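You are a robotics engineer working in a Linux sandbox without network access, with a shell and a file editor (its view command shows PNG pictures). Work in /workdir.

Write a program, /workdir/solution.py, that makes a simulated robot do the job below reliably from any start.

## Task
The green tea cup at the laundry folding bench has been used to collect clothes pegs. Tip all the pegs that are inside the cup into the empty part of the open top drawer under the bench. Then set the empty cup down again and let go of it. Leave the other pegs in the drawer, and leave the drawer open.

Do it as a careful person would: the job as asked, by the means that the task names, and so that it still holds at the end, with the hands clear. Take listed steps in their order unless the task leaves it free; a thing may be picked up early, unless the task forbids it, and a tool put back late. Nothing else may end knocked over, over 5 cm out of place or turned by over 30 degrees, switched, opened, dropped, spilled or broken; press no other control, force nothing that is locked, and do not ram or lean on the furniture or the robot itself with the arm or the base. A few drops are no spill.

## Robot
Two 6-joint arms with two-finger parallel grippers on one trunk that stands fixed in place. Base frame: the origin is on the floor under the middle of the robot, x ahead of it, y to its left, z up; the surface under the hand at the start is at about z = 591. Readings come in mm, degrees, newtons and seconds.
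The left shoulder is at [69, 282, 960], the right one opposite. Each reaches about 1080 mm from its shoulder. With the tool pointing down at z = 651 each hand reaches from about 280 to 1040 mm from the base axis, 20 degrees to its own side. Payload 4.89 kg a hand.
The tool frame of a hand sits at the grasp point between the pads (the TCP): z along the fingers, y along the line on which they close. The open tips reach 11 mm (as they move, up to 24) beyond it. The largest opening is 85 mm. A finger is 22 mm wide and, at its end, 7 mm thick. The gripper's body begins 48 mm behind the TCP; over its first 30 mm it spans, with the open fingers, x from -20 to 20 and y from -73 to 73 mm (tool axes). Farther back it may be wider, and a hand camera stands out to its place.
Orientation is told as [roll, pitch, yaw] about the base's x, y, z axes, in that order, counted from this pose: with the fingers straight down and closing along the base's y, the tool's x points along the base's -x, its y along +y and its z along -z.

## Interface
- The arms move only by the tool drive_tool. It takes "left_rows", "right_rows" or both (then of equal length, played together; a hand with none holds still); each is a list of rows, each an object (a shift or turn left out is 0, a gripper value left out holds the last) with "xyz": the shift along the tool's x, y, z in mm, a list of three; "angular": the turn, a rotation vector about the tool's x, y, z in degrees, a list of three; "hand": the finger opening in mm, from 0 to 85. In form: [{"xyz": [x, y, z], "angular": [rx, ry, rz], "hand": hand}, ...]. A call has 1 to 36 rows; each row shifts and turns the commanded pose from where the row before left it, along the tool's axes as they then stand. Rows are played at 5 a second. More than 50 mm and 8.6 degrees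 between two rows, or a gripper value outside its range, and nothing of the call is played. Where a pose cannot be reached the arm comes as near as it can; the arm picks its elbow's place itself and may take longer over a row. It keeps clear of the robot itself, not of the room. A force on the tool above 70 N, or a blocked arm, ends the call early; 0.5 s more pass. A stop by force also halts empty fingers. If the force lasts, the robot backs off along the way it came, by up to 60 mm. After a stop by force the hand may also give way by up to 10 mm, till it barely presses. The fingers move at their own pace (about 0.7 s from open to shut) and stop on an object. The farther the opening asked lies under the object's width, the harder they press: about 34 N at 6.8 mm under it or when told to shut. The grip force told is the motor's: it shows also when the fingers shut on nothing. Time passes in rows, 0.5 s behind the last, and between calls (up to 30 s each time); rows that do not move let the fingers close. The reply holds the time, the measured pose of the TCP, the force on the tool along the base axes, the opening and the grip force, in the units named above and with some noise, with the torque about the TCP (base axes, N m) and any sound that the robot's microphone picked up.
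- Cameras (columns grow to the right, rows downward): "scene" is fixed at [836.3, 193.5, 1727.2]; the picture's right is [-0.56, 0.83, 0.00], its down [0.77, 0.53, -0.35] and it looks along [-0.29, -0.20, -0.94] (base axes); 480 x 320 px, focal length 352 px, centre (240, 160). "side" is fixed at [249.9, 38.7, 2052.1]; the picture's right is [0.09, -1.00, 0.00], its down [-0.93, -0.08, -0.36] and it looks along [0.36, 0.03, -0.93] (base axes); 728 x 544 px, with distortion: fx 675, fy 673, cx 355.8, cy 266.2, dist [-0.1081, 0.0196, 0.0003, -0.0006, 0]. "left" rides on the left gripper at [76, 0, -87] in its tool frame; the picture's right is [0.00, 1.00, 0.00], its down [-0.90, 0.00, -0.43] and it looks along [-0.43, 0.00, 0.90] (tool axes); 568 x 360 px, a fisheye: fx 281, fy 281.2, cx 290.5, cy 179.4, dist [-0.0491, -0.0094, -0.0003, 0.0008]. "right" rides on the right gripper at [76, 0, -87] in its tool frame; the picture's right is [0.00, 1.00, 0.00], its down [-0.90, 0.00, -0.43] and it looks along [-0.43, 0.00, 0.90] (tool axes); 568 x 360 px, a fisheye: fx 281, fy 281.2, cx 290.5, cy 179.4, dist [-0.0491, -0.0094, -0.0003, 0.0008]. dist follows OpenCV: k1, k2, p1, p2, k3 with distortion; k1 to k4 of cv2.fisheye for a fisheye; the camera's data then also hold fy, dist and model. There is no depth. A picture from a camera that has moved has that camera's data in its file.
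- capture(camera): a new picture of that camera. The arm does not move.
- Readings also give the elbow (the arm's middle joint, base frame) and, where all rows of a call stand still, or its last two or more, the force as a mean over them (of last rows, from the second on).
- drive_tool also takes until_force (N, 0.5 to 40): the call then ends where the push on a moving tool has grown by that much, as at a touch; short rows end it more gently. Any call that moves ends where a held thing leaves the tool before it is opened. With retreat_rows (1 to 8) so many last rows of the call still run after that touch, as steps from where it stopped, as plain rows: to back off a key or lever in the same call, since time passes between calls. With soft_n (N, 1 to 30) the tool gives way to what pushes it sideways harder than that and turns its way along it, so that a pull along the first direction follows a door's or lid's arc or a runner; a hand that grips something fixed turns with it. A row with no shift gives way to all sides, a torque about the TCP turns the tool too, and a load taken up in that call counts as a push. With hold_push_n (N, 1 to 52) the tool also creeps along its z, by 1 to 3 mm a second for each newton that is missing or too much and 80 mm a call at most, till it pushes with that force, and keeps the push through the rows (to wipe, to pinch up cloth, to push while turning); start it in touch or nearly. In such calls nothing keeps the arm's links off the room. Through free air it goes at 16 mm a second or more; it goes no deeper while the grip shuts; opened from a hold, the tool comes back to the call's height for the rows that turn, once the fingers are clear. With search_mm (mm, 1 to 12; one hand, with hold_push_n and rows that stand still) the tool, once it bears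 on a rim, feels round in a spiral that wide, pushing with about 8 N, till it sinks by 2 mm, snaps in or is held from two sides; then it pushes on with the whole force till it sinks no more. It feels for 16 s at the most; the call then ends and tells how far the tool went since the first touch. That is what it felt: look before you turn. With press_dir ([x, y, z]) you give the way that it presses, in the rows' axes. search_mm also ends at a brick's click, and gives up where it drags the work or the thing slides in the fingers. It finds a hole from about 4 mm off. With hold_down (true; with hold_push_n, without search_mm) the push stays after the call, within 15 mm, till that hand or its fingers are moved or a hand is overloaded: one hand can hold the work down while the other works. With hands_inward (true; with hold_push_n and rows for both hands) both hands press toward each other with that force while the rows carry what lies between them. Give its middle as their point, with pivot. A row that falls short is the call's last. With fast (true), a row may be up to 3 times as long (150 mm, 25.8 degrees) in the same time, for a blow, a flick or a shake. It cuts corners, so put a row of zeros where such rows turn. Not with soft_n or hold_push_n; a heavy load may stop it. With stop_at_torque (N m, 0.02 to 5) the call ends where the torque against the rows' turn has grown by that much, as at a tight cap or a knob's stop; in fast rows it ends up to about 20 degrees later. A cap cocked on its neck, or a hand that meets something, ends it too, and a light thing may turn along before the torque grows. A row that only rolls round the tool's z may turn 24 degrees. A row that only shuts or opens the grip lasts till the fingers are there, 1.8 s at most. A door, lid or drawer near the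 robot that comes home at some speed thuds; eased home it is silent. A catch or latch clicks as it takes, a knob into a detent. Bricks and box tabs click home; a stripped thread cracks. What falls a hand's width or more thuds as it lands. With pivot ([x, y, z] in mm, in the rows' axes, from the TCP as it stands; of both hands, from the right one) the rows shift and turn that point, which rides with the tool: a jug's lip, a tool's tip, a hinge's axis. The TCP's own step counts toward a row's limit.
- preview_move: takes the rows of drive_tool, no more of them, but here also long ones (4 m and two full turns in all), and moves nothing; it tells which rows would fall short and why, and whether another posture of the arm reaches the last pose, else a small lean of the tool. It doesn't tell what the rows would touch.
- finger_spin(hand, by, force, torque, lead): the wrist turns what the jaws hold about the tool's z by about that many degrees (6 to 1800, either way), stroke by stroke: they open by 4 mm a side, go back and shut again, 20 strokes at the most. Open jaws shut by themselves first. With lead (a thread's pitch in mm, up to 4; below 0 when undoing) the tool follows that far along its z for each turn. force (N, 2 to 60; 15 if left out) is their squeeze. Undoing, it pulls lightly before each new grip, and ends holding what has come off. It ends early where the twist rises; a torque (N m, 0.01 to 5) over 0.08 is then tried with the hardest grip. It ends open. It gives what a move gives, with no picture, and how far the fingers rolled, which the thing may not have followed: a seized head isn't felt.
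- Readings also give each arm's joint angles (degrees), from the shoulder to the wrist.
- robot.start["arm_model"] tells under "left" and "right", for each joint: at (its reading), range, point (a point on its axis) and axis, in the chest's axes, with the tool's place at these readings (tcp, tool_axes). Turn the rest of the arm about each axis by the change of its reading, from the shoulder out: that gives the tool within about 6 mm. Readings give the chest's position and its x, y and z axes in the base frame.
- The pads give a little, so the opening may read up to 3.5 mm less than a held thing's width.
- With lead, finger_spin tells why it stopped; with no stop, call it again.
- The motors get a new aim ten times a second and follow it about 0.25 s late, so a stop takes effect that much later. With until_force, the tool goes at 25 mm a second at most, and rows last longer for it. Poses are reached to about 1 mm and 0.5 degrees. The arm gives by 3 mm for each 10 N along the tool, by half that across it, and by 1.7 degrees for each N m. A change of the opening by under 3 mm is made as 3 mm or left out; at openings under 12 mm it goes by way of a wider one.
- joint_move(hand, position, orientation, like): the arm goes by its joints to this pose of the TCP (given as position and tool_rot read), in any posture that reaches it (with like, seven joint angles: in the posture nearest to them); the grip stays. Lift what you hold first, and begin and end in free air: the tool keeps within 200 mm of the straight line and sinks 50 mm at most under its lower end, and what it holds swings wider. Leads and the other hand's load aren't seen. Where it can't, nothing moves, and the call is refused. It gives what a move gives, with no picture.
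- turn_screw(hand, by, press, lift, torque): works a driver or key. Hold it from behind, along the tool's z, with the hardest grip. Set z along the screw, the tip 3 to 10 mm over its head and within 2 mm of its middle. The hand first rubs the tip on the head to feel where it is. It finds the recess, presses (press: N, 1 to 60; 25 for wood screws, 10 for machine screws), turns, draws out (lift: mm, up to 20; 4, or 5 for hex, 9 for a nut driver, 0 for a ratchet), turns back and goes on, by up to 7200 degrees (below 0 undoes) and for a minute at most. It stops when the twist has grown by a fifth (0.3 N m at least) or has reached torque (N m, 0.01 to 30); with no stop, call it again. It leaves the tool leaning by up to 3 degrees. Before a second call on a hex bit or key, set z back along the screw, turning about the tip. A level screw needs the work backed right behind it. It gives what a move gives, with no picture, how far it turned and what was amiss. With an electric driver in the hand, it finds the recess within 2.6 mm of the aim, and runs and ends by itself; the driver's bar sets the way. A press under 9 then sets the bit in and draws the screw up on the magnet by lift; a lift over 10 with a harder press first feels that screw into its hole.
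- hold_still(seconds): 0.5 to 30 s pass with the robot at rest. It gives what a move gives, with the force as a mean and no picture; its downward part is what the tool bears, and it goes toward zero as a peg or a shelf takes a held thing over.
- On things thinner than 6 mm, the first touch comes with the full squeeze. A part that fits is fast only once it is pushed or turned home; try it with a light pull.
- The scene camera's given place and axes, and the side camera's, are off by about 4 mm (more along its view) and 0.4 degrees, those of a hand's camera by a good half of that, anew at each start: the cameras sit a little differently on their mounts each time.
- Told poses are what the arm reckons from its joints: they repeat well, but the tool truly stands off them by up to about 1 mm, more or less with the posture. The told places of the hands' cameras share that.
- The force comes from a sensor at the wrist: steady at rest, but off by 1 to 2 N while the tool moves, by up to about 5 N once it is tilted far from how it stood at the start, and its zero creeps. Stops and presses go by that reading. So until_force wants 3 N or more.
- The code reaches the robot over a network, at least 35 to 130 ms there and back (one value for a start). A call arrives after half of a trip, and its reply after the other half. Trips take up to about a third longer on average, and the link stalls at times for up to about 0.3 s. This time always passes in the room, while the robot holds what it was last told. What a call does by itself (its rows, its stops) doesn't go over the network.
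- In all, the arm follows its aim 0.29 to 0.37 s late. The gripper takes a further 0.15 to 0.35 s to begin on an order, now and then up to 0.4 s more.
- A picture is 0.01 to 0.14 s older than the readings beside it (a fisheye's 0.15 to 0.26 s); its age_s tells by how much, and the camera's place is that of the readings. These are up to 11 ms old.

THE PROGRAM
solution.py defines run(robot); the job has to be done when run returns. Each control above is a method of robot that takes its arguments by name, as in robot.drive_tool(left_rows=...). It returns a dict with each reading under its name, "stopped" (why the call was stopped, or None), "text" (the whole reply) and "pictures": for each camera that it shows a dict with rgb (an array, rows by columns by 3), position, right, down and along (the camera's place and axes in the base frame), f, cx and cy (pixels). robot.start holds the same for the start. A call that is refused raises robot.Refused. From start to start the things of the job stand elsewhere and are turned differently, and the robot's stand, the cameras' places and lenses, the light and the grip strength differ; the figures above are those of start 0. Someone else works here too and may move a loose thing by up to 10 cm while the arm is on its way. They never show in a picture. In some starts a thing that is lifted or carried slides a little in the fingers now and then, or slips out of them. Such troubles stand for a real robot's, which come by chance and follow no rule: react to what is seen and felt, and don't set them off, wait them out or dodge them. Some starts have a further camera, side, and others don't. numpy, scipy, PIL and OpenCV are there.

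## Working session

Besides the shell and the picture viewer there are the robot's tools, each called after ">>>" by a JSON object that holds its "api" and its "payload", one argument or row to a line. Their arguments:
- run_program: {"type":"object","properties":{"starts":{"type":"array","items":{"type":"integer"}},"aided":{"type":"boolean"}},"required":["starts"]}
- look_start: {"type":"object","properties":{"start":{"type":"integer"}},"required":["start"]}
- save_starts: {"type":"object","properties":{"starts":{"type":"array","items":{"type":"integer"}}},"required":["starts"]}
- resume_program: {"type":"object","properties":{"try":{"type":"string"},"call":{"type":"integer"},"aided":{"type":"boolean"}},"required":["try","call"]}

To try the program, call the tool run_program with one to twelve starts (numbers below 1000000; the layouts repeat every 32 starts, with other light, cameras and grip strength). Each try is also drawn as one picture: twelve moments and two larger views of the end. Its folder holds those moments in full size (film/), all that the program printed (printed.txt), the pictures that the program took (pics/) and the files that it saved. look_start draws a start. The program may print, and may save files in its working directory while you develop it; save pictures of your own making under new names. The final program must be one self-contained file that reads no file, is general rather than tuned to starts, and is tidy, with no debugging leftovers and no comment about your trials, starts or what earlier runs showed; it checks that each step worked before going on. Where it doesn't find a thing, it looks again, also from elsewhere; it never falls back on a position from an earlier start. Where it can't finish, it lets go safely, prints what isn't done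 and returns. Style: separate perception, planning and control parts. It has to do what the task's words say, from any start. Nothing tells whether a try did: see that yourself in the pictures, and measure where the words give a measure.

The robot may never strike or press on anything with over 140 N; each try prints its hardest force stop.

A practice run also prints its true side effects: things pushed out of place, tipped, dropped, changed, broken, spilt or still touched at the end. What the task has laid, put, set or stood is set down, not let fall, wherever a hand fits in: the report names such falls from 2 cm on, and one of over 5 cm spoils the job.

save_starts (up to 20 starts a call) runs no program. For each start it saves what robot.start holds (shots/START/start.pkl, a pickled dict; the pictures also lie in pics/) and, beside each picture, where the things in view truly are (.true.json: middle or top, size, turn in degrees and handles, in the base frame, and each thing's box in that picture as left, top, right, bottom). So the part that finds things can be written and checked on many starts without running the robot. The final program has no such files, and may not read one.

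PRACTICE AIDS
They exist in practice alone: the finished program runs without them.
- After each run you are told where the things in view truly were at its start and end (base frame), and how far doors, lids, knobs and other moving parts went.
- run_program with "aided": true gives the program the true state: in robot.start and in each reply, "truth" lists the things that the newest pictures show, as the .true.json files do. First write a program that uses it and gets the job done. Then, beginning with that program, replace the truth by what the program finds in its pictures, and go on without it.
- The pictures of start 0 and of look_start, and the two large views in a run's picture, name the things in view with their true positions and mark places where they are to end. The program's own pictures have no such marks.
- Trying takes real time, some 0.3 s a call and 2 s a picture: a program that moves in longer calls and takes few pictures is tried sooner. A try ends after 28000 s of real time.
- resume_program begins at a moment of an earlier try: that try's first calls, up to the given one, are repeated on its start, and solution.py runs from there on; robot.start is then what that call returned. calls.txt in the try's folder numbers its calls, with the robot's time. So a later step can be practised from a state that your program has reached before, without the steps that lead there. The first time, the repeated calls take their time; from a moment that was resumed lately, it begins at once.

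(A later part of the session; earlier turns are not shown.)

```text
  [10] drive_tool t=27.2 1 right [914.0, -29.1, 922.3] F [0.9, 0.8, -1.5] open 64.0 28.4  
  [11] drive_tool t=29.2 6 right [914.7, -30.5, 957.0] F [0.8, 0.8, -3.6] open 64.0 28.4  
  [12] capture right [('tea cup', [915.0, -30.0, 946.0], 0)]
  [13] drive_tool t=34.2 21 right [549.3, -12.0, 977.8] F [-0.1, -0.2, -1.6] open 64.0 28.0  
  [14] capture right [('tea cup', [541.0, -6.0, 972.0], 62)]
  [15] drive_tool t=38.1 15 right [555.5, -15.1, 668.8] F [-0.1, -0.7, -0.7] open 64.0 28.5  
  [16] drive_tool t=45.0 31 right [584.4, -35.5, 738.7] F [1.0, -2.2, 1.0] open 64.0 28.4  
  [17] capture right [('tea cup', [576.0, -29.0, 746.0], 130)]
  [18] drive_tool t=51.3 27 right [548.7, -11.6, 977.8] F [-0.1, -0.4, -2.0] open 64.0 28.3  
  [19] capture right [('tea cup', [540.0, -5.0, 972.0], 62)]
  [20] drive_tool t=56.3 21 right [913.6, -30.6, 956.0] F [1.0, 0.6, -2.8] open 64.0 27.4  
  [21] capture right [('tea cup', [914.0, -31.0, 945.0], 0)]
  [22] drive_tool t=59.9 19 right [915.0, -29.1, 922.3] F [1.1, 1.2, -1.3] open 64.0 27.8 stopped in row 14 (right hand): the force on the tool changed by as much as was asked; the commanded pose now lies on the row's line, as far along as the tool got 
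touch True [ 0.8  0.8 -0.1]
  [23] drive_tool t=61.2 1 right [915.0, -29.1, 922.2] F [0.7, 0.7, -1.7] open 85.3 0.0  
  [24] drive_tool t=64.3 12 right [831.5, 21.6, 1008.4] F [1.2, 0.5, -2.3] open 85.3 0.1  
  [25] capture right [('tea cup', [915.0, -29.0, 911.0], 0)]
released (Cup(foot=array([915.5, -31.4, 865.4]), axis=array([ 0.2, -0. ,  1. ])), array([0.8]))
  [26] drive_tool t=68.6 17 right [642.1, -103.6, 1049.7] F [0.4, 0.1, -0.2] open 85.3 0.0  
  [27] capture right [('tea cup', [915.0, -29.0, 911.0], 0)]

start 9: the program ran to its end; ended at 69 s after 26 calls; force stops 0; side effects: none; picture: runs/009_start9/film.png
truly, at the start (base frame, mm): tea cup middle [1024.0, -27.0, 911.0], turned 68.0 degrees; laundry chest top drawer middle [605.0, 25.0, 644.0], slid to 300.0 (shut 0.0, open 420.0); clothes peg middle [1031.0, -21.0, 908.0], turned 145.0 degrees; clothes peg middle [1035.0, -24.0, 908.0], turned 145.0 degrees
truly, at the end (base frame, mm): tea cup middle [1025.0, -27.0, 911.0], turned 67.0 degrees; laundry chest top drawer middle [605.0, 25.0, 644.0], slid to 300.0 (shut 0.0, open 420.0); clothes peg middle [702.0, -68.0, 596.0], turned 38.0 degrees; clothes peg middle [698.0, -72.0, 597.0], turned 34.0 degrees
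truly, parts that move: laundry chest top drawer slides from 0 (shut) to 420 (open) mm: 300 at the start, 300 to 300 on the way, 300 at the end; clothes peg jaw turns from 0 (shut) to 17 (open) degrees: 5.6 at the start, 5.6 to 5.6 on the way, 5.6 at the end; clothes peg jaw turns from 0 (shut) to 17 (open) degrees: 5.7 at the start, 5.7 to 5.7 on the way, 5.7 at the end; clothes peg jaw turns from 0 (shut) to 17 (open) degrees: 5.7 at the start, 5.7 to 5.7 on the way, 5.7 at the end; clothes peg jaw turns from 0 (shut) to 17 (open) degrees: 5.6 at the start, 5.6 to 5.6 on the way, 5.6 at the end; iron heat dial turns from 0 (shut) to 270 (open) degrees: 0 at the start, 0 to 0 on the way, 0 at the end; clothes peg jaw turns from 0 (shut) to 17 (open) degrees: 5.7 at the start, 5.7 to 5.7 on the way, 5.7 at the end; clothes peg jaw turns from 0 (shut) to 17 (open) degrees: 5.6 at the start, 5.6 to 5.6 on the way, 5.6 at the end
-0.5, 1.2, 2.3] open 85.1 0.0  
  [4] capture right [('tea cup', [1024.0, -27.0, 911.0], 0)]
search Cup(foot=array([1032.7,  -28.7,  865. ]), axis=array([0., 0., 1.]))
look Cup(foot=array([1031.8,  -29.8,  867.9]), axis=array([ 0., -0.,  1.])) [0.7] 11.64975032064726
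  [5] drive_tool t=21.8 7 right [970.4, -23.4, 950.9] F [-0.1, 1.1, 2.4] open 85.1 0.0  
  [6] capture right [('tea cup', [1024.0, -27.0, 911.0], 0)]
near Cup(foot=array([1029.5,  -28.8,  870. ]), axis=array([ 0., -0.,  1.])) [0.8 0.7]
  [7] drive_tool t=24.1 8 right [1029.3, -28.4, 920.7] F [-1.2, 1.3, 4.7] open 85.1 0.0  
  [8] capture right [('tea cup', [1025.0, -27.0, 911.0], 0)]
at (Cup(foot=array([1029.7,  -28.4,  870.7]), axis=array([ 0., -0.,  1.])), array([0.9]))
  [9] drive_tool t=26.2 1 right [1029.5, -28.1, 920.6] F [-0.4, 1.2, 3.2] open 62.8 28.8  
  [10] drive_tool t=28.1 6 right [1029.5, -29.5, 954.4] F [-0.3, 0.9, 0.8] open 62.8 28.1  
  [11] capture right [('tea cup', [1026.0, -29.0, 945.0], 0)]
  [12] drive_tool t=33.2 22 right [606.1, -28.6, 977.4] F [0.2, 0.0, -1.8] open 62.8 28.8  
  [13] capture right [('tea cup', [598.0, -23.0, 976.0], 62)]
  [14] drive_tool t=37.0 15 right [612.5, -32.3, 668.1] F [0.0, -1.0, -2.3] open 62.8 29.0  
  [15] drive_tool t=43.8 31 right [641.3, -52.2, 738.7] F [0.0, -3.4, -4.3] open 62.8 28.5  
  [16] capture right [('tea cup', [638.0, -50.0, 747.0], 130)]
  [17] drive_tool t=49.9 27 right [605.8, -28.7, 978.4] F [-0.5, -0.2, -1.5] open 62.8 28.6  ['heard: thud']
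  [18] capture right [('tea cup', [598.0, -23.0, 977.0], 62)]
  [19] drive_tool t=55.1 22 right [1029.9, -27.0, 954.1] F [-0.6, 1.3, 1.0] open 62.8 28.7  
  [20] capture right [('tea cup', [1026.0, -26.0, 944.0], 0)]
  [21] drive_tool t=58.6 19 right [1028.7, -27.8, 920.6] F [-0.4, 0.8, 3.5] open 62.8 29.0 stopped in row 14 (right hand): the force on the tool changed by as much as was asked; the commanded pose now lies on the row's line, as far along as the tool got 
touch True [-0.8  1.   0.6]
  [22] drive_tool t=59.8 1 right [1028.7, -27.8, 920.7] F [-0.5, 1.3, 2.6] open 85.1 0.0  
  [23] drive_tool t=62.9 12 right [928.8, -18.2, 998.3] F [-0.2, 1.1, 2.3] open 84.9 0.1  
  [24] capture right [('tea cup', [1025.0, -27.0, 911.0], 0)]
released (Cup(foot=array([1029. ,  -28.6,  868.4]), axis=array([ 0.1, -0. ,  1. ])), array([0.8]))
  [25] drive_tool t=68.4 24 right [711.3, -101.0, 1050.3] F [0.1, 0.0, -0.1] open 84.9 0.0  
  [26] capture right [('tea cup', [1025.0, -27.0, 911.0], 0)]

start 10: the program ran to its end; ended at 66 s after 26 calls; force stops 0; side effects: none; picture: runs/009_start10/film.png
truly, at the start (base frame, mm): tea cup middle [895.0, -62.0, 911.0], turned 42.0 degrees; laundry chest top drawer middle [535.0, 25.0, 644.0], slid to 300.0 (shut 0.0, open 420.0); clothes peg middle [898.0, -66.0, 908.0], turned 55.0 degrees; clothes peg middle [895.0, -71.0, 908.0], turned 55.0 degrees; hand towel middle [729.0, 303.0, 853.0], its own corners [[705.0, 561.0, 854.0], [483.0, 358.0, 853.0], [751.0, 57.0, 854.0], [974.0, 261.0, 854.0]], 100% lying open; clothes peg jaw middle [900.0, -64.0, 908.0], turned to 5.7 degrees (shut 0.0, open 17.0)
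truly, at the end (base frame, mm): tea cup middle [900.0, -64.0, 911.0], turned 38.0 degrees; laundry chest top drawer middle [535.0, 25.0, 644.0], slid to 300.0 (shut 0.0, open 420.0); clothes peg middle [584.0, -100.0, 596.0], turned -17.0 degrees; clothes peg middle [580.0, -98.0, 596.0], turned -16.0 degrees; hand towel middle [729.0, 303.0, 853.0], its own corners [[705.0, 561.0, 854.0], [483.0, 358.0, 853.0], [751.0, 57.0, 854.0], [974.0, 261.0, 854.0]], 100% lying open
truly, parts that move: laundry chest top drawer slides from 0 (shut) to 420 (open) mm: 300 at the start, 300 to 300 on the way, 300 at the end; clothes peg jaw turns from 0 (shut) to 17 (open) degrees: 5.7 at the start, 5.7 to 5.7 on the way, 5.7 at the end; clothes peg jaw turns from 0 (shut) to 17 (open) degrees: 5.7 at the start, 5.7 to 5.7 on the way, 5.7 at the end; clothes peg jaw turns from 0 (shut) to 17 (open) degrees: 5.6 at the start, 5.6 to 5.6 on the way, 5.6 at the end; clothes peg jaw turns from 0 (shut) to 17 (open) degrees: 5.7 at the start, 5.7 to 5.7 on the way, 5.7 at the end; clothes peg jaw turns from 0 (shut) to 17 (open) degrees: 5.6 at the start, 5.6 to 5.6 on the way, 5.6 at the end; clothes peg jaw turns from 0 (shut) to 17 (open) degrees: 5.7 at the start, 5.7 to 5.7 on the way, 5.7 at the end; clothes peg jaw turns from 0 (shut) to 17 (open) degrees: 5.6 at the start, 5.6 to 5.6 on the way, 5.6 at the end
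t=16.2 17 right [809.9, -8.5, 1002.3] F [-1.0, 3.1, -2.7] open 85.2 0.0  
  [4] capture right [('tea cup', [895.0, -62.0, 911.0], 0)]
search Cup(foot=array([901.4, -66.1, 865. ]), axis=array([0., 0., 1.]))
look Cup(foot=array([899.9, -64.9, 869.9]), axis=array([-0., -0.,  1.])) [0.7] 10.527424195511198
  [5] drive_tool t=20.1 6 right [850.7, -32.3, 956.2] F [-0.9, 2.7, -2.3] open 85.2 0.0  
  [6] capture right [('tea cup', [895.0, -62.0, 911.0], 0)]
near Cup(foot=array([897.6, -62.9, 872.6]), axis=array([-0., -0.,  1.])) [0.6 0.7]
  [7] drive_tool t=22.5 8 right [897.4, -63.0, 922.4] F [-1.0, 2.8, -3.0] open 85.2 0.1  
  [8] capture right [('tea cup', [895.0, -62.0, 911.0], 0)]
at (Cup(foot=array([898.2, -63.5, 872.9]), axis=array([ 0., -0.,  1.])), array([0.9]))
  [9] drive_tool t=24.6 1 right [897.3, -62.9, 922.7] F [-1.1, 2.7, -2.6] open 64.4 24.3  
  [10] drive_tool t=26.5 6 right [898.4, -63.4, 956.9] F [-0.5, 2.7, -4.4] open 63.2 22.2  
  [11] capture right [('tea cup', [896.0, -62.0, 945.0], 3)]
  [12] drive_tool t=31.5 21 right [548.9, -10.6, 978.5] F [0.8, 0.0, -1.6] open 63.2 22.1  
  [13] capture right [('tea cup', [540.0, -5.0, 974.0], 63)]
  [14] drive_tool t=35.2 15 right [555.1, -17.3, 668.0] F [0.4, -0.7, -1.3] open 63.2 21.8  
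  [15] drive_tool t=42.1 31 right [583.3, -35.0, 739.5] F [1.3, -2.1, -0.6] open 63.2 21.9  
  [16] capture right [('tea cup', [577.0, -30.0, 746.0], 127)]
  [17] drive_tool t=48.3 27 right [547.8, -10.7, 977.1] F [0.3, 0.2, -1.7] open 63.2 21.6  
  [18] capture right [('tea cup', [542.0, -7.0, 970.0], 53)]
  [19] drive_tool t=53.3 21 right [897.6, -64.1, 956.1] F [-0.8, 2.6, -3.8] open 62.8 21.0  
  [20] capture right [('tea cup', [896.0, -63.0, 950.0], 3)]
  [21] drive_tool t=57.2 19 right [898.6, -63.1, 918.7] F [-0.8, 2.7, -1.5] open 62.8 21.3 stopped in row 16 (right hand): the force on the tool changed by as much as was asked; the commanded pose now lies on the row's line, as far along as the tool got 
touch True [ 1.  -0.2 -3.9]
  [22] drive_tool t=58.4 1 right [898.5, -63.1, 918.7] F [-1.1, 2.5, -2.6] open 84.8 0.2  
  [23] drive_tool t=61.5 12 right [817.4, -8.7, 1008.3] F [-1.1, 2.8, -2.7] open 84.8 0.1  
  [24] capture right [('tea cup', [900.0, -64.0, 911.0], 0)]
released (Cup(foot=array([904.3, -65.3, 869.2]), axis=array([ 0., -0.,  1.])), array([0.7]))
  [25] drive_tool t=65.7 17 right [637.4, -99.0, 1050.7] F [0.2, 0.0, -1.1] open 84.8 0.0  
  [26] capture right [('tea cup', [900.0, -64.0, 911.0], 0)]

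start 11: the program ran to its end; ended at 68 s after 27 calls; force stops 0; side effects: none; picture: runs/009_start11/film.png
truly, at the start (base frame, mm): tea cup middle [955.0, -11.0, 911.0], turned 93.0 degrees; laundry chest top drawer middle [535.0, 25.0, 644.0], slid to 300.0 (shut 0.0, open 420.0); clothes peg middle [960.0, -12.0, 908.0], turned 111.0 degrees; clothes peg middle [962.0, -16.0, 908.0], turned 111.0 degrees; hand towel middle [729.0, 303.0, 853.0], its own corners [[705.0, 561.0, 854.0], [483.0, 358.0, 853.0], [751.0, 57.0, 854.0], [974.0, 261.0, 854.0]], 100% lying open
truly, at the end (base frame, mm): tea cup middle [957.0, -13.0, 911.0], turned 86.0 degrees; laundry chest top drawer middle [535.0, 25.0, 644.0], slid to 300.0 (shut 0.0, open 420.0); clothes peg middle [572.0, -26.0, 596.0], turned 50.0 degrees; clothes peg middle [569.0, -30.0, 596.0], turned 47.0 degrees; hand towel middle [729.0, 303.0, 853.0], its own corners [[705.0, 561.0, 854.0], [483.0, 358.0, 853.0], [751.0, 57.0, 854.0], [974.0, 261.0, 854.0]], 100% lying open
truly, parts that move: laundry chest top drawer slides from 0 (shut) to 420 (open) mm: 300 at the start, 300 to 300 on the way, 300 at the end; clothes peg jaw turns from 0 (shut) to 17 (open) degrees: 5.7 at the start, 5.7 to 5.7 on the way, 5.7 at the end; clothes peg jaw turns from 0 (shut) to 17 (open) degrees: 5.8 at the start, 5.7 to 5.8 on the way, 5.7 at the end; clothes peg jaw turns from 0 (shut) to 17 (open) degrees: 5.6 at the start, 5.6 to 5.6 on the way, 5.6 at the end; clothes peg jaw turns from 0 (shut) to 17 (open) degrees: 5.7 at the start, 5.7 to 5.7 on the way, 5.7 at the end; clothes peg jaw turns from 0 (shut) to 17 (open) degrees: 5.6 at the start, 5.6 to 5.6 on the way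, 5.6 at the end; clothes peg jaw turns from 0 (shut) to 17 (open) degrees: 5.7 at the start, 5.7 to 5.7 on the way, 5.7 at the end; clothes peg jaw turns from 0 (shut) to 17 (open) degrees: 5.5 at the start, 5.5 to 5.5 on the way, 5.5 at the end
 drive_tool t=18.6 17 right [873.8, 30.0, 1000.5] F [2.0, -1.4, 3.8] open 85.1 0.0  
  [5] capture right [('tea cup', [955.0, -11.0, 911.0], 0)]
search Cup(foot=array([957.7, -12.3, 865. ]), axis=array([0., 0., 1.]))
look Cup(foot=array([952.7, -10.6, 874.9]), axis=array([-0., -0.,  1.])) [0.7] 14.074585547842318
  [6] drive_tool t=22.5 6 right [901.5, 18.7, 961.8] F [1.8, -1.1, 3.8] open 85.1 0.2  
  [7] capture right [('tea cup', [955.0, -11.0, 911.0], 0)]
near Cup(foot=array([951.8, -10.1, 876.5]), axis=array([-0., -0.,  1.])) [0.7 0.8]
  [8] drive_tool t=24.8 8 right [951.6, -9.7, 926.4] F [2.0, -1.7, 3.6] open 85.1 0.0  
  [9] capture right [('tea cup', [955.0, -11.0, 911.0], 0)]
at (Cup(foot=array([951.7,  -9.8, 877.2]), axis=array([ 0., -0.,  1.])), array([0.9]))
  [10] drive_tool t=27.0 1 right [951.5, -9.9, 926.6] F [1.6, -1.7, 3.8] open 66.0 25.0  
  [11] drive_tool t=28.9 6 right [951.7, -10.1, 961.4] F [1.9, -1.6, 1.8] open 66.0 25.3  
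  [12] capture right [('tea cup', [955.0, -12.0, 946.0], 0)]
  [13] drive_tool t=33.8 21 right [546.9, -10.8, 977.0] F [0.5, -0.1, -1.1] open 66.0 24.8  
  [14] capture right [('tea cup', [538.0, -4.0, 966.0], 62)]
  [15] drive_tool t=37.6 15 right [552.3, -15.0, 668.9] F [0.4, -0.2, -1.9] open 66.0 25.1  
  [16] drive_tool t=44.5 31 right [582.4, -35.0, 739.1] F [3.5, -0.8, -2.7] open 66.0 24.7  
  [17] capture right [('tea cup', [571.0, -27.0, 745.0], 130)]
  [18] drive_tool t=50.7 27 right [546.2, -10.7, 977.0] F [-0.2, 0.1, -1.9] open 66.0 25.1  
  [19] capture right [('tea cup', [537.0, -4.0, 966.0], 61)]
  [20] drive_tool t=55.6 21 right [952.0, -9.4, 961.4] F [2.1, -1.9, 2.4] open 65.1 22.7  
  [21] capture right [('tea cup', [957.0, -12.0, 946.0], 1)]
  [22] drive_tool t=59.1 19 right [952.6, -10.0, 927.0] F [1.9, -1.4, 4.7] open 65.1 23.1 stopped in row 15 (right hand): the force on the tool changed by as much as was asked; the commanded pose now lies on the row's line, as far along as the tool got 
touch True [0.8 0.1 0.5]
  [23] drive_tool t=60.4 1 right [952.6, -10.0, 927.0] F [1.9, -1.3, 3.6] open 85.1 0.1  
  [24] drive_tool t=63.5 12 right [866.5, 39.0, 1011.8] F [1.7, -1.9, 3.1] open 85.1 0.1  
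  [25] capture right [('tea cup', [957.0, -13.0, 911.0], 0)]
released (Cup(foot=array([957.7, -10.5, 873.9]), axis=array([-0., -0.,  1.])), array([0.8]))
  [26] drive_tool t=67.7 17 right [637.7, -103.7, 1051.3] F [0.7, 0.3, -0.3] open 85.1 0.0  
  [27] capture right [('tea cup', [957.0, -13.0, 911.0], 0)]

start 12: the program ran to its end; ended at 70 s after 27 calls; force stops 0; side effects: none; picture: runs/009_start12/film.png
truly, at the start (base frame, mm): tea cup middle [923.0, -102.0, 911.0], turned -25.0 degrees; laundry chest top drawer middle [570.0, -10.0, 644.0], slid to 300.0 (shut 0.0, open 420.0); clothes peg middle [915.0, -107.0, 908.0], turned 2.0 degrees; hand towel middle [764.0, 268.0, 853.0], its own corners [[740.0, 526.0, 854.0], [518.0, 322.0, 853.0], [787.0, 22.0, 854.0], [1009.0, 225.0, 854.0]], 100% lying open
truly, at the end (base frame, mm): tea cup middle [924.0, -101.0, 911.0], turned -26.0 degrees; laundry chest top drawer middle [570.0, -10.0, 644.0], slid to 300.0 (shut 0.0, open 420.0); clothes peg middle [614.0, -92.0, 596.0], turned -21.0 degrees; hand towel middle [764.0, 268.0, 853.0], its own corners [[740.0, 526.0, 854.0], [518.0, 322.0, 853.0], [787.0, 22.0, 854.0], [1009.0, 225.0, 854.0]], 100% lying open
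truly, parts that move: laundry chest top drawer slides from 0 (shut) to 420 (open) mm: 300 at the start, 300 to 300 on the way, 300 at the end; clothes peg jaw turns from 0 (shut) to 17 (open) degrees: 5.6 at the start, 5.5 to 5.6 on the way, 5.5 at the end; clothes peg jaw turns from 0 (shut) to 17 (open) degrees: 5.7 at the start, 5.7 to 5.7 on the way, 5.7 at the end; clothes peg jaw turns from 0 (shut) to 17 (open) degrees: 5.6 at the start, 5.6 to 5.6 on the way, 5.6 at the end; clothes peg jaw turns from 0 (shut) to 17 (open) degrees: 5.6 at the start, 5.6 to 5.6 on the way, 5.6 at the end; clothes peg jaw turns from 0 (shut) to 17 (open) degrees: 5.7 at the start, 5.7 to 5.7 on the way, 5.7 at the end; clothes peg jaw turns from 0 (shut) to 17 (open) degrees: 5.6 at the start, 5.6 to 5.6 on the way, 5.6 at the end; clothes peg jaw turns from 0 (shut) to 17 (open) degrees: 5.7 at the start, 5.7 to 5.7 on the way, 5.7 at the end
 [-0.3, -0.4, -2.1] open 85.3 0.0  
  [5] capture right [('tea cup', [923.0, -102.0, 911.0], 0)]
search Cup(foot=array([ 926. , -104.8,  865. ]), axis=array([0., 0., 1.]))
look Cup(foot=array([ 923.2, -102.2,  872.4]), axis=array([ 0., -0.,  1.])) [0.7] 9.61800887120021
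  [6] drive_tool t=21.9 6 right [874.7, -67.3, 960.0] F [-0.3, -0.2, -2.5] open 85.3 0.1  
  [7] capture right [('tea cup', [923.0, -102.0, 911.0], 0)]
near Cup(foot=array([ 921.5, -101.5,  874.3]), axis=array([ 0., -0.,  1.])) [0.6 0.8]
  [8] drive_tool t=24.5 8 right [921.8, -102.0, 924.4] F [-0.5, -0.5, -2.9] open 85.3 0.1  
  [9] capture right [('tea cup', [923.0, -102.0, 911.0], 0)]
at (Cup(foot=array([ 921.8, -101.6,  874.3]), axis=array([ 0., -0.,  1.])), array([1.]))
  [10] drive_tool t=26.9 1 right [921.7, -101.9, 924.6] F [-0.7, -0.5, -2.7] open 65.5 35.6  
  [11] drive_tool t=28.9 6 right [921.7, -101.5, 958.5] F [0.3, -0.5, -4.3] open 65.5 35.4  
  [12] capture right [('tea cup', [923.0, -102.0, 945.0], 1)]
  [13] drive_tool t=34.0 21 right [585.5, -48.5, 978.0] F [0.3, -0.1, -1.3] open 65.5 35.4  
  [14] capture right [('tea cup', [576.0, -42.0, 970.0], 62)]
  [15] drive_tool t=38.0 15 right [592.3, -50.5, 668.6] F [-0.2, -0.9, 0.2] open 65.5 36.0  
  [16] drive_tool t=45.0 31 right [620.0, -71.4, 738.8] F [-0.9, -3.5, 0.3] open 65.5 35.9  
  [17] capture right [('tea cup', [611.0, -65.0, 747.0], 130)]
  [18] drive_tool t=51.3 27 right [585.1, -47.8, 978.0] F [-0.2, -0.3, -1.2] open 65.5 35.5  
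  [19] capture right [('tea cup', [576.0, -41.0, 971.0], 62)]
  [20] drive_tool t=56.4 21 right [921.8, -101.0, 959.8] F [-0.3, 0.0, -3.5] open 65.5 36.2  
  [21] capture right [('tea cup', [923.0, -102.0, 946.0], 1)]
  [22] drive_tool t=60.1 19 right [922.6, -100.5, 924.4] F [-0.2, 0.0, -2.5] open 65.5 35.9 stopped in row 15 (right hand): the force on the tool changed by as much as was asked; the commanded pose now lies on the row's line, as far along as the tool got 
touch True [1.1 1.  0.1]
  [23] drive_tool t=61.9 1 right [922.6, -100.5, 924.5] F [-0.3, 0.2, -1.9] open 85.3 0.1  
  [24] drive_tool t=65.1 12 right [842.3, -44.4, 1009.3] F [-0.4, -0.3, -2.7] open 85.3 0.1  
  [25] capture right [('tea cup', [924.0, -101.0, 911.0], 0)]
released (Cup(foot=array([ 923.7, -101.2,  865.9]), axis=array([ 0.1, -0.1,  1. ])), array([0.6]))
  [26] drive_tool t=69.5 17 right [675.6, -137.9, 1051.5] F [-0.5, 0.6, -0.5] open 85.3 0.0  
  [27] capture right [('tea cup', [924.0, -101.0, 911.0], 0)]

start 13: the program ran to its end; ended at 68 s after 26 calls; force stops 0; side effects: none; picture: runs/009_start13/film.png
truly, at the start (base frame, mm): tea cup middle [1008.0, -47.0, 911.0], turned 10.0 degrees; laundry chest top drawer middle [570.0, -10.0, 644.0], slid to 300.0 (shut 0.0, open 420.0); clothes peg middle [1013.0, -53.0, 907.0], turned 41.0 degrees; clothes peg middle [1009.0, -56.0, 907.0], turned 39.0 degrees; hand towel middle [764.0, 268.0, 853.0], its own corners [[740.0, 526.0, 854.0], [518.0, 322.0, 853.0], [787.0, 22.0, 854.0], [1009.0, 225.0, 854.0]], 100% lying open
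truly, at the end (base frame, mm): tea cup middle [1007.0, -47.0, 911.0], turned 10.0 degrees; laundry chest top drawer middle [570.0, -10.0, 644.0], slid to 300.0 (shut 0.0, open 420.0); clothes peg middle [712.0, -118.0, 596.0], turned -18.0 degrees; clothes peg middle [711.0, -117.0, 593.0], turned -18.0 degrees; hand towel middle [764.0, 268.0, 853.0], its own corners [[740.0, 526.0, 854.0], [518.0, 322.0, 853.0], [787.0, 22.0, 854.0], [1009.0, 225.0, 854.0]], 100% lying open; clothes peg jaw middle [713.0, -118.0, 605.0], turned to 5.4 degrees (shut 0.0, open 17.0)
truly, parts that move: laundry chest top drawer slides from 0 (shut) to 420 (open) mm: 300 at the start, 300 to 300 on the way, 300 at the end; clothes peg jaw turns from 0 (shut) to 17 (open) degrees: 5.7 at the start, 5.7 to 5.7 on the way, 5.7 at the end; clothes peg jaw turns from 0 (shut) to 17 (open) degrees: 5.6 at the start, 5.6 to 5.6 on the way, 5.6 at the end; iron heat dial turns from 0 (shut) to 270 (open) degrees: 0 at the start, 0 to 0 on the way, 0 at the end; clothes peg jaw turns from 0 (shut) to 17 (open) degrees: 5.7 at the start, 5.7 to 5.7 on the way, 5.7 at the end; clothes peg jaw turns from 0 (shut) to 17 (open) degrees: 5.6 at the start, 5.6 to 5.6 on the way, 5.6 at the end; clothes peg jaw turns from 0 (shut) to 17 (open) degrees: 5.7 at the start, 5.7 to 5.7 on the way, 5.7 at the end; clothes peg jaw turns from 0 (shut) to 17 (open) degrees: 5.6 at the start, 5.6 to 5.6 on the way, 5.6 at the end
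001.5] F [-0.4, -0.8, 0.3] open 85.3 0.1  
  [4] capture right [('tea cup', [1008.0, -47.0, 911.0], 0)]
search Cup(foot=array([1014. ,  -47.7,  865. ]), axis=array([0., 0., 1.]))
look Cup(foot=array([1010.7,  -48.1,  871.6]), axis=array([ 0., -0.,  1.])) [0.7] 13.030264041735377
  [5] drive_tool t=21.0 6 right [953.6, -31.6, 959.2] F [-0.3, -0.8, 0.6] open 85.3 0.0  
  [6] capture right [('tea cup', [1008.0, -47.0, 911.0], 0)]
near Cup(foot=array([1007.7,  -46.9,  874.8]), axis=array([ 0., -0.,  1.])) [0.7 0.9]
  [7] drive_tool t=23.5 8 right [1008.0, -47.5, 924.4] F [-0.5, -1.0, 0.7] open 85.3 0.0  
  [8] capture right [('tea cup', [1008.0, -47.0, 911.0], 0)]
at (Cup(foot=array([1008.3,  -46.7,  874.3]), axis=array([ 0., -0.,  1.])), array([1.]))
  [9] drive_tool t=25.8 1 right [1007.8, -47.2, 924.8] F [-0.9, -1.1, 1.0] open 65.6 22.5  
  [10] drive_tool t=27.7 6 right [1007.3, -47.1, 959.6] F [-0.3, -0.9, -1.4] open 65.6 23.5  
  [11] capture right [('tea cup', [1008.0, -47.0, 946.0], 0)]
  [12] drive_tool t=32.8 21 right [585.6, -48.2, 976.4] F [0.3, 0.7, -1.3] open 65.6 23.2  
  [13] capture right [('tea cup', [576.0, -42.0, 970.0], 62)]
  [14] drive_tool t=36.6 15 right [590.9, -53.1, 668.4] F [0.3, 0.5, -1.2] open 65.6 22.6  
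  [15] drive_tool t=43.5 31 right [620.7, -72.6, 739.7] F [-0.1, -0.5, -1.5] open 65.6 22.7  
  [16] capture right [('tea cup', [612.0, -67.0, 748.0], 130)]
  [17] drive_tool t=49.7 27 right [585.2, -49.4, 977.8] F [0.0, 0.5, -1.5] open 65.6 22.8  
  [18] capture right [('tea cup', [576.0, -43.0, 971.0], 62)]
  [19] drive_tool t=54.7 21 right [1008.3, -45.9, 959.8] F [-1.0, -0.7, -1.3] open 65.6 22.6  
  [20] capture right [('tea cup', [1009.0, -46.0, 946.0], 0)]
  [21] drive_tool t=58.4 19 right [1006.8, -47.0, 924.4] F [0.7, 0.1, 2.4] open 65.6 22.9 stopped in row 15 (right hand): the force on the tool changed by as much as was asked; the commanded pose now lies on the row's line, as far along as the tool got 
touch True [-0.9 -0.1 -0.4]
  [22] drive_tool t=59.8 1 right [1006.8, -47.0, 924.3] F [-0.2, -0.4, 1.0] open 84.8 0.1  
  [23] drive_tool t=62.9 12 right [914.2, -20.1, 1009.5] F [-0.2, -0.5, 0.2] open 84.8 0.0  
  [24] capture right [('tea cup', [1007.0, -47.0, 911.0], 0)]
released (Cup(foot=array([1005.7,  -50.2,  867.9]), axis=array([0.2, 0. , 1. ])), array([0.8]))
  [25] drive_tool t=67.7 20 right [671.7, -139.8, 1051.4] F [0.4, 0.4, -0.4] open 84.8 0.0  
  [26] capture right [('tea cup', [1007.0, -47.0, 911.0], 0)]

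start 14: the program ran to its end; ended at 69 s after 27 calls; force stops 0; side effects: none; picture: runs/009_start14/film.png
truly, at the start (base frame, mm): tea cup middle [1030.0, -25.0, 911.0], turned 164.0 degrees; laundry chest top drawer middle [570.0, -10.0, 644.0], slid to 300.0 (shut 0.0, open 420.0); clothes peg middle [1037.0, -14.0, 908.0], turned -150.0 degrees; clothes peg middle [1041.0, -12.0, 908.0], turned -150.0 degrees; hand towel middle [764.0, 268.0, 853.0], its own corners [[740.0, 526.0, 854.0], [518.0, 322.0, 853.0], [787.0, 22.0, 854.0], [1009.0, 225.0, 854.0]], 100% lying open
truly, at the end (base frame, mm): tea cup middle [1053.0, -27.0, 911.0], turned 174.0 degrees; laundry chest top drawer middle [570.0, -10.0, 644.0], slid to 300.0 (shut 0.0, open 420.0); clothes peg middle [639.0, -124.0, 602.0], turned -36.0 degrees; clothes peg middle [639.0, -124.0, 606.0], turned 145.0 degrees; hand towel middle [764.0, 268.0, 853.0], its own corners [[740.0, 526.0, 854.0], [518.0, 322.0, 853.0], [787.0, 22.0, 854.0], [1009.0, 225.0, 854.0]], 100% lying open
truly, parts that move: laundry chest top drawer slides from 0 (shut) to 420 (open) mm: 300 at the start, 300 to 300 on the way, 300 at the end; clothes peg jaw turns from 0 (shut) to 17 (open) degrees: 5.6 at the start, 5.6 to 5.6 on the way, 5.6 at the end; clothes peg jaw turns from 0 (shut) to 17 (open) degrees: 5.7 at the start, 5.7 to 5.7 on the way, 5.7 at the end; iron heat dial turns from 0 (shut) to 270 (open) degrees: 0 at the start, 0 to 0 on the way, 0 at the end; clothes peg jaw turns from 0 (shut) to 17 (open) degrees: 5.6 at the start, 5.6 to 5.6 on the way, 5.6 at the end; clothes peg jaw turns from 0 (shut) to 17 (open) degrees: 5.7 at the start, 5.7 to 5.7 on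 the way, 5.7 at the end; clothes peg jaw turns from 0 (shut) to 17 (open) degrees: 5.6 at the start, 5.6 to 5.6 on the way, 5.6 at the end; clothes peg jaw turns from 0 (shut) to 17 (open) degrees: 5.6 at the start, 5.6 to 5.6 on the way, 5.6 at the end
9, -8.5, 995.3] F [-1.4, 0.4, -0.6] open 85.2 0.0  
  [5] capture right [('tea cup', [1030.0, -25.0, 911.0], 0)]
search Cup(foot=array([1039.7,  -28.6,  865. ]), axis=array([0., 0., 1.]))
look Cup(foot=array([1029.8,  -27. ,  876.3]), axis=array([0., 0., 1.])) [0.7] 13.880816887983867
  [6] drive_tool t=22.9 7 right [967.9, -20.5, 959.5] F [-1.0, 0.8, -0.1] open 85.2 0.0  
  [7] capture right [('tea cup', [1030.0, -25.0, 911.0], 0)]
near Cup(foot=array([1030.4,  -26.6,  876. ]), axis=array([0., 0., 1.])) [0.7 0.8]
  [8] drive_tool t=25.3 8 right [1031.1, -26.4, 926.2] F [-1.4, 1.4, -0.3] open 85.2 0.0  
  [9] capture right [('tea cup', [1030.0, -25.0, 911.0], 0)]
at (Cup(foot=array([1031. ,  -26.8,  875.8]), axis=array([0., 0., 1.])), array([1.]))
  [10] drive_tool t=27.4 1 right [1030.9, -26.3, 926.3] F [-1.5, 1.2, -0.7] open 66.0 34.8  
  [11] drive_tool t=29.3 6 right [1030.5, -26.9, 960.3] F [-1.5, 1.5, -2.0] open 66.0 34.7  
  [12] capture right [('tea cup', [1029.0, -24.0, 922.0], 3)]
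  [13] drive_tool t=34.5 22 right [568.7, -64.9, 976.3] F [0.4, -0.2, -1.2] open 64.4 30.1  
  [14] capture right [('tea cup', [541.0, -43.0, 959.0], 60)]
  [15] drive_tool t=38.3 15 right [574.0, -68.0, 668.6] F [1.3, 0.0, -0.9] open 64.4 29.9  
  [16] drive_tool t=45.3 31 right [603.7, -89.7, 739.3] F [2.8, 2.2, -0.6] open 64.4 30.3  
  [17] capture right [('tea cup', [581.0, -71.0, 765.0], 128)]
  [18] drive_tool t=51.5 27 right [567.8, -65.2, 977.6] F [-0.2, -0.1, -2.0] open 64.4 30.1  
  [19] capture right [('tea cup', [543.0, -47.0, 955.0], 49)]
  [20] drive_tool t=56.7 22 right [1030.5, -26.9, 962.1] F [-1.6, 1.0, -2.2] open 64.4 30.1  
  [21] capture right [('tea cup', [1040.0, -26.0, 926.0], 18)]
  [22] drive_tool t=58.5 20 right [1030.4, -26.9, 952.4] F [-1.4, 0.6, 0.6] open 64.4 30.3 stopped in row 6 (right hand): the force on the tool changed by as much as was asked; the commanded pose now lies on the row's line, as far along as the tool got 
touch True [ 0.  -0.3 26.4]
  [23] drive_tool t=59.9 1 right [1030.4, -26.9, 952.5] F [-1.6, 0.7, 0.0] open 85.2 0.0  
  [24] drive_tool t=63.0 12 right [929.1, -16.0, 1004.6] F [-1.5, 1.2, -0.6] open 85.2 0.0  
  [25] capture right [('tea cup', [1053.0, -27.0, 911.0], 0)]
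released (Cup(foot=array([1058.4,  -28.2,  871.4]), axis=array([ 0., -0.,  1.])), array([0.8]))
  [26] drive_tool t=68.5 23 right [671.1, -138.5, 1050.1] F [-0.1, 0.2, 0.4] open 85.2 0.1  
  [27] capture right [('tea cup', [1053.0, -27.0, 911.0], 0)]

start 15: the program ran to its end; ended at 65 s after 26 calls; force stops 0; side effects: none; picture: runs/009_start15/film.png
truly, at the start (base frame, mm): tea cup middle [981.0, -27.0, 911.0], turned -135.0 degrees; laundry chest top drawer middle [570.0, -10.0, 644.0], slid to 300.0 (shut 0.0, open 420.0); clothes peg middle [973.0, -25.0, 908.0], turned -77.0 degrees; hand towel middle [764.0, 268.0, 853.0], its own corners [[740.0, 526.0, 854.0], [518.0, 322.0, 853.0], [787.0, 22.0, 854.0], [1009.0, 225.0, 854.0]], 100% lying open
truly, at the end (base frame, mm): tea cup middle [982.0, -25.0, 911.0], turned -135.0 degrees; laundry chest top drawer middle [570.0, -10.0, 644.0], slid to 300.0 (shut 0.0, open 420.0); clothes peg middle [670.0, -96.0, 596.0], turned -123.0 degrees; clothes peg middle [673.0, -92.0, 596.0], turned -126.0 degrees; hand towel middle [764.0, 268.0, 853.0], its own corners [[740.0, 526.0, 854.0], [518.0, 322.0, 853.0], [787.0, 22.0, 854.0], [1009.0, 225.0, 854.0]], 100% lying open
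truly, parts that move: laundry chest top drawer slides from 0 (shut) to 420 (open) mm: 300 at the start, 300 to 300 on the way, 300 at the end; clothes peg jaw turns from 0 (shut) to 17 (open) degrees: 5.6 at the start, 5.6 to 5.6 on the way, 5.6 at the end; clothes peg jaw turns from 0 (shut) to 17 (open) degrees: 5.7 at the start, 5.7 to 5.7 on the way, 5.7 at the end; clothes peg jaw turns from 0 (shut) to 17 (open) degrees: 5.7 at the start, 5.7 to 5.7 on the way, 5.7 at the end; clothes peg jaw turns from 0 (shut) to 17 (open) degrees: 5.7 at the start, 5.7 to 5.7 on the way, 5.7 at the end; clothes peg jaw turns from 0 (shut) to 17 (open) degrees: 5.6 at the start, 5.6 to 5.6 on the way, 5.6 at the end; clothes peg jaw turns from 0 (shut) to 17 (open) degrees: 6 at the start, 6 to 6 on the way, 6 at the end; clothes peg jaw turns from 0 (shut) to 17 (open) degrees: 5.8 at the start, 5.8 to 5.8 on the way, 5.8 at the end
18 right [891.9, 10.4, 1001.9] F [-2.5, -2.0, 0.3] open 85.3 0.1  
  [4] capture right [('tea cup', [981.0, -27.0, 911.0], 0)]
search Cup(foot=array([987.2, -28.3, 865. ]), axis=array([0., 0., 1.]))
look Cup(foot=array([982. , -26.6, 874.2]), axis=array([ 0., -0.,  1.])) [0.8] 9.22699964980609
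  [5] drive_tool t=19.8 6 right [927.5, -4.6, 961.2] F [-2.2, -2.5, 0.4] open 85.3 0.1  
  [6] capture right [('tea cup', [981.0, -27.0, 911.0], 0)]
near Cup(foot=array([980.7, -25.1, 875.8]), axis=array([ 0., -0.,  1.])) [0.6 0.7]
  [7] drive_tool t=22.1 8 right [980.9, -25.8, 925.9] F [-2.1, -2.5, 0.1] open 85.3 0.1  
  [8] capture right [('tea cup', [981.0, -27.0, 911.0], 0)]
at (Cup(foot=array([980.9, -25.2, 875.8]), axis=array([ 0., -0.,  1.])), array([0.9]))
  [9] drive_tool t=24.2 1 right [980.7, -25.6, 925.9] F [-2.6, -2.6, 0.4] open 64.7 37.5  
  [10] drive_tool t=26.0 6 right [981.0, -24.7, 960.4] F [-2.2, -2.4, -1.4] open 64.7 37.9  
  [11] capture right [('tea cup', [982.0, -26.0, 946.0], 0)]
  [12] drive_tool t=30.9 21 right [586.6, -45.4, 976.6] F [-0.4, -0.3, -2.5] open 64.7 37.3  
  [13] capture right [('tea cup', [577.0, -39.0, 969.0], 62)]
  [14] drive_tool t=34.6 15 right [592.1, -49.5, 668.8] F [0.4, -0.6, -2.3] open 64.7 38.0  
  [15] drive_tool t=41.4 31 right [621.7, -70.0, 738.6] F [2.7, -1.4, -3.0] open 64.7 37.7  
  [16] capture right [('tea cup', [612.0, -64.0, 746.0], 130)]
  [17] drive_tool t=47.5 27 right [585.4, -44.2, 977.4] F [-0.2, -0.5, -1.8] open 64.7 37.8  
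  [18] capture right [('tea cup', [576.0, -38.0, 969.0], 62)]
  [19] drive_tool t=52.4 21 right [980.8, -22.6, 959.9] F [-1.7, -2.3, -1.7] open 64.7 37.7  
  [20] capture right [('tea cup', [982.0, -23.0, 945.0], 0)]
  [21] drive_tool t=55.8 19 right [981.4, -24.1, 925.7] F [-0.9, -2.6, 0.9] open 64.7 37.7 stopped in row 14 (right hand): the force on the tool changed by as much as was asked; the commanded pose now lies on the row's line, as far along as the tool got 
touch True [ 0.7  1.  -0.1]
  [22] drive_tool t=57.0 1 right [981.3, -24.1, 925.7] F [-2.1, -2.3, 0.5] open 84.8 0.3  
  [23] drive_tool t=60.2 12 right [890.0, 11.0, 1011.7] F [-2.1, -2.2, 0.3] open 84.8 0.0  
  [24] capture right [('tea cup', [982.0, -25.0, 911.0], 0)]
released (Cup(foot=array([979.2, -29.3, 868.4]), axis=array([0.3, 0. , 1. ])), array([0.8]))
  [25] drive_tool t=64.5 18 right [674.6, -134.7, 1050.5] F [-0.3, 0.1, -0.3] open 84.8 0.0  
  [26] capture right [('tea cup', [982.0, -25.0, 911.0], 0)]

start 25: the program ran to its end; ended at 68 s after 26 calls; force stops 0; side effects: none; picture: runs/009_start25/film.png
truly, at the start (base frame, mm): tea cup middle [561.0, -628.0, 911.0], turned -96.0 degrees; laundry chest top drawer middle [346.0, -310.0, 644.0], slid to 300.0 (shut 0.0, open 420.0); clothes peg middle [559.0, -633.0, 908.0], turned -76.0 degrees; hand towel middle [680.0, -251.0, 853.0], its own corners [[845.0, -51.0, 854.0], [544.0, -38.0, 853.0], [522.0, -441.0, 854.0], [823.0, -454.0, 854.0]], 100% lying open
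truly, at the end (base frame, mm): tea cup middle [563.0, -632.0, 911.0], turned -110.0 degrees; laundry chest top drawer middle [346.0, -310.0, 644.0], slid to 300.0 (shut 0.0, open 420.0); clothes peg middle [360.0, -444.0, 593.0], turned -72.0 degrees; hand towel middle [680.0, -251.0, 853.0], its own corners [[845.0, -51.0, 854.0], [544.0, -38.0, 853.0], [522.0, -441.0, 854.0], [823.0, -454.0, 854.0]], 100% lying open; clothes peg jaw middle [360.0, -446.0, 605.0], turned to 5.5 degrees (shut 0.0, open 17.0)
truly, parts that move: laundry chest top drawer slides from 0 (shut) to 420 (open) mm: 300 at the start, 300 to 300 on the way, 300 at the end; clothes peg jaw turns from 0 (shut) to 17 (open) degrees: 5.7 at the start, 5.7 to 5.7 on the way, 5.7 at the end; clothes peg jaw turns from 0 (shut) to 17 (open) degrees: 5.6 at the start, 5.6 to 5.6 on the way, 5.6 at the end; clothes peg jaw turns from 0 (shut) to 17 (open) degrees: 5.8 at the start, 5.8 to 5.8 on the way, 5.8 at the end; clothes peg jaw turns from 0 (shut) to 17 (open) degrees: 5.6 at the start, 5.6 to 5.6 on the way, 5.6 at the end; clothes peg jaw turns from 0 (shut) to 17 (open) degrees: 5.7 at the start, 5.7 to 5.7 on the way, 5.7 at the end; clothes peg jaw turns from 0 (shut) to 17 (open) degrees: 5.6 at the start, 5.6 to 5.6 on the way, 5.6 at the end; clothes peg jaw turns from 0 (shut) to 17 (open) degrees: 5.6 at the start, 5.6 to 5.6 on the way, 5.6 at the end
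6] F [-0.8, 0.9, 0.3] open 85.1 0.0  
  [4] capture right [('tea cup', [561.0, -628.0, 911.0], 0)]
search Cup(foot=array([ 562.4, -631.7,  865. ]), axis=array([0., 0., 1.]))
look Cup(foot=array([ 561.8, -629.3,  870.1]), axis=array([-0., -0.,  1.])) [0.7] 5.972195773329622
  [5] drive_tool t=20.6 8 right [545.8, -572.1, 957.3] F [-0.3, 1.1, 1.6] open 85.1 0.0  
  [6] capture right [('tea cup', [561.0, -628.0, 911.0], 0)]
near Cup(foot=array([ 560.8, -627.3,  872.9]), axis=array([-0., -0.,  1.])) [0.7 0.8]
  [7] drive_tool t=23.0 8 right [559.9, -627.8, 923.3] F [-0.5, 1.6, 0.8] open 85.1 0.1  
  [8] capture right [('tea cup', [561.0, -628.0, 911.0], 0)]
at (Cup(foot=array([ 561. , -627.7,  873.3]), axis=array([-0., -0.,  1.])), array([0.9]))
  [9] drive_tool t=25.0 1 right [559.9, -627.5, 923.6] F [-0.4, 1.6, 1.5] open 66.0 40.4  
  [10] drive_tool t=26.9 6 right [561.3, -627.4, 956.8] F [-0.2, 0.8, -1.0] open 66.0 40.6  
  [11] capture right [('tea cup', [562.0, -628.0, 945.0], 0)]
  [12] drive_tool t=31.9 21 right [337.3, -343.7, 979.4] F [0.1, 0.0, -1.4] open 65.1 36.8  
  [13] capture right [('tea cup', [336.0, -333.0, 973.0], 61)]
  [14] drive_tool t=35.7 15 right [338.1, -350.9, 668.5] F [0.3, -0.4, -0.7] open 65.1 36.7  
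  [15] drive_tool t=43.2 31 right [344.8, -384.9, 739.1] F [-0.9, -1.3, 0.9] open 63.1 39.4  
  [16] capture right [('tea cup', [342.0, -373.0, 744.0], 129)]
  [17] drive_tool t=49.3 27 right [335.8, -343.1, 977.4] F [0.3, 0.3, 0.0] open 63.1 38.5  
  [18] capture right [('tea cup', [335.0, -336.0, 967.0], 58)]
  [19] drive_tool t=54.3 21 right [561.5, -626.5, 958.7] F [-1.0, 1.5, -0.4] open 62.7 37.5  
  [20] capture right [('tea cup', [562.0, -630.0, 950.0], 3)]
  [21] drive_tool t=58.0 19 right [561.1, -627.4, 920.5] F [-0.6, 1.2, 0.6] open 62.7 37.6 stopped in row 15 (right hand): the force on the tool changed by as much as was asked; the commanded pose now lies on the row's line, as far along as the tool got 
touch True [ 0.3 -0.1 -2.4]
  [22] drive_tool t=59.5 1 right [561.1, -627.4, 920.5] F [-0.6, 1.4, 1.6] open 84.7 0.1  
  [23] drive_tool t=62.6 12 right [533.2, -533.4, 1008.4] F [-0.8, 0.6, 0.7] open 84.7 0.0  
  [24] capture right [('tea cup', [563.0, -632.0, 911.0], 0)]
released (Cup(foot=array([ 566.7, -637. ,  859.6]), axis=array([ 0. , -0.1,  1. ])), array([0.8]))
  [25] drive_tool t=68.2 24 right [336.0, -473.8, 1049.4] F [-0.3, 0.4, 1.0] open 84.7 0.1  
  [26] capture right [('tea cup', [563.0, -632.0, 911.0], 0)]

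start 28: the program ran to its end; ended at 95 s after 30 calls; force stops 0; side effects: none; picture: runs/009_start28/film.png
truly, at the start (base frame, mm): tea cup middle [1010.0, 62.0, 911.0], turned -124.0 degrees; laundry chest top drawer middle [570.0, 61.0, 644.0], slid to 300.0 (shut 0.0, open 420.0); clothes peg middle [1009.0, 73.0, 908.0], turned -112.0 degrees; clothes peg middle [1010.0, 78.0, 907.0], turned -112.0 degrees; hand towel middle [764.0, 339.0, 853.0], its own corners [[740.0, 596.0, 854.0], [518.0, 393.0, 853.0], [787.0, 92.0, 854.0], [1009.0, 296.0, 854.0]], 100% lying open
truly, at the end (base frame, mm): tea cup middle [1015.0, 65.0, 911.0], turned -139.0 degrees; laundry chest top drawer middle [570.0, 61.0, 644.0], slid to 300.0 (shut 0.0, open 420.0); clothes peg middle [524.0, 53.0, 607.0], turned -153.0 degrees; clothes peg middle [529.0, 55.0, 607.0], turned -157.0 degrees; hand towel middle [764.0, 339.0, 853.0], its own corners [[740.0, 596.0, 854.0], [518.0, 393.0, 853.0], [787.0, 92.0, 854.0], [1009.0, 296.0, 854.0]], 100% lying open
truly, parts that move: laundry chest top drawer slides from 0 (shut) to 420 (open) mm: 300 at the start, 300 to 300 on the way, 300 at the end; clothes peg jaw turns from 0 (shut) to 17 (open) degrees: 5.6 at the start, 5.6 to 5.6 on the way, 5.6 at the end; clothes peg jaw turns from 0 (shut) to 17 (open) degrees: 5.7 at the start, 5.7 to 5.7 on the way, 5.7 at the end; iron heat dial turns from 0 (shut) to 270 (open) degrees: 0 at the start, 0 to 0 on the way, 0 at the end; clothes peg jaw turns from 0 (shut) to 17 (open) degrees: 5.6 at the start, 5.6 to 5.6 on the way, 5.6 at the end; clothes peg jaw turns from 0 (shut) to 17 (open) degrees: 5.5 at the start, 5.5 to 5.5 on the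 way, 5.5 at the end; clothes peg jaw turns from 0 (shut) to 17 (open) degrees: 5.7 at the start, 5.7 to 5.7 on the way, 5.7 at the end; clothes peg jaw turns from 0 (shut) to 17 (open) degrees: 5.7 at the start, 5.7 to 5.7 on the way, 5.7 at the end
Cup(foot=array([1011. ,   63.3,  872.4]), axis=array([0., 0., 1.])) [0.9] 10.67783137871729
  [7] drive_tool t=32.9 7 right [965.1, 21.8, 955.3] F [-4.6, -2.5, 2.3] open 85.2 0.0  
  [8] capture right [('tea cup', [1010.0, 62.0, 911.0], 0)]
near Cup(foot=array([1010.3,   62.7,  873.2]), axis=array([0., 0., 1.])) [0.9 0.9]
  [9] drive_tool t=35.4 8 right [1010.9, 63.6, 923.1] F [-4.3, -2.0, 2.4] open 85.2 0.3  
  [10] capture right [('tea cup', [1010.0, 62.0, 911.0], 0)]
at (Cup(foot=array([1011.9,   64.7,  871.6]), axis=array([0., 0., 1.])), array([0.9]))
  [11] drive_tool t=37.6 1 right [1010.9, 63.4, 923.2] F [-4.6, -2.1, 2.4] open 66.0 35.7  
  [12] drive_tool t=39.6 6 right [1010.1, 62.3, 957.5] F [-4.5, -1.9, 0.2] open 66.0 36.0  
  [13] capture right [('tea cup', [1009.0, 62.0, 946.0], 0)]
  [14] drive_tool t=47.4 35 right [719.1, -107.9, 978.8] F [0.4, 0.3, -1.5] open 65.5 34.2  
  [15] capture right [('tea cup', [729.0, -113.0, 974.0], 61)]
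  [16] drive_tool t=50.0 9 right [712.4, -106.0, 820.6] F [-0.8, -0.9, -1.6] open 65.5 34.4  
  [17] drive_tool t=56.9 31 right [681.6, -91.0, 890.8] F [-4.3, -2.9, -1.4] open 65.5 34.2  ['heard: thud']
  [18] capture right [('tea cup', [689.0, -95.0, 899.0], 129)]
  [19] drive_tool t=61.9 21 right [719.1, -108.4, 978.7] F [0.2, -0.1, -2.1] open 65.2 32.6  
  [20] capture right [('tea cup', [728.0, -113.0, 972.0], 61)]
  [21] drive_tool t=69.7 35 right [1010.6, 62.3, 957.8] F [-4.9, -2.7, 0.7] open 63.1 34.3  
  [22] capture right [('tea cup', [1014.0, 65.0, 945.0], 2)]
  [23] drive_tool t=73.2 19 right [1011.0, 62.4, 924.9] F [-3.3, -1.7, 3.8] open 63.1 34.6 stopped in row 14 (right hand): the force on the tool changed by as much as was asked; the commanded pose now lies on the row's line, as far along as the tool got 
touch True [ 0.7 -0.3  1.7]
  [24] drive_tool t=74.7 1 right [1011.0, 62.4, 924.9] F [-4.3, -1.9, 2.5] open 85.2 0.0  
  [25] drive_tool t=77.9 12 right [934.8, -4.7, 1001.6] F [-4.0, -2.0, 1.6] open 85.2 0.1  
  [26] capture right [('tea cup', [1015.0, 65.0, 911.0], 0)]
released (Cup(foot=array([1016.9,   63.4,  868.7]), axis=array([0.1, 0.1, 1. ])), array([0.9]))
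  [27] drive_tool t=85.9 36 right [846.5, -13.0, 1010.8] F [-1.6, -0.9, 0.7] open 85.2 0.1  
  [28] drive_tool t=93.8 36 right [675.6, -64.6, 1049.3] F [0.1, -0.1, 0.1] open 85.2 0.0  
  [29] drive_tool t=95.0 2 right [675.7, -64.4, 1049.2] F [0.5, 0.3, -0.1] open 85.2 0.0  
  [30] capture right [('tea cup', [1015.0, 65.0, 911.0], 0)]
```

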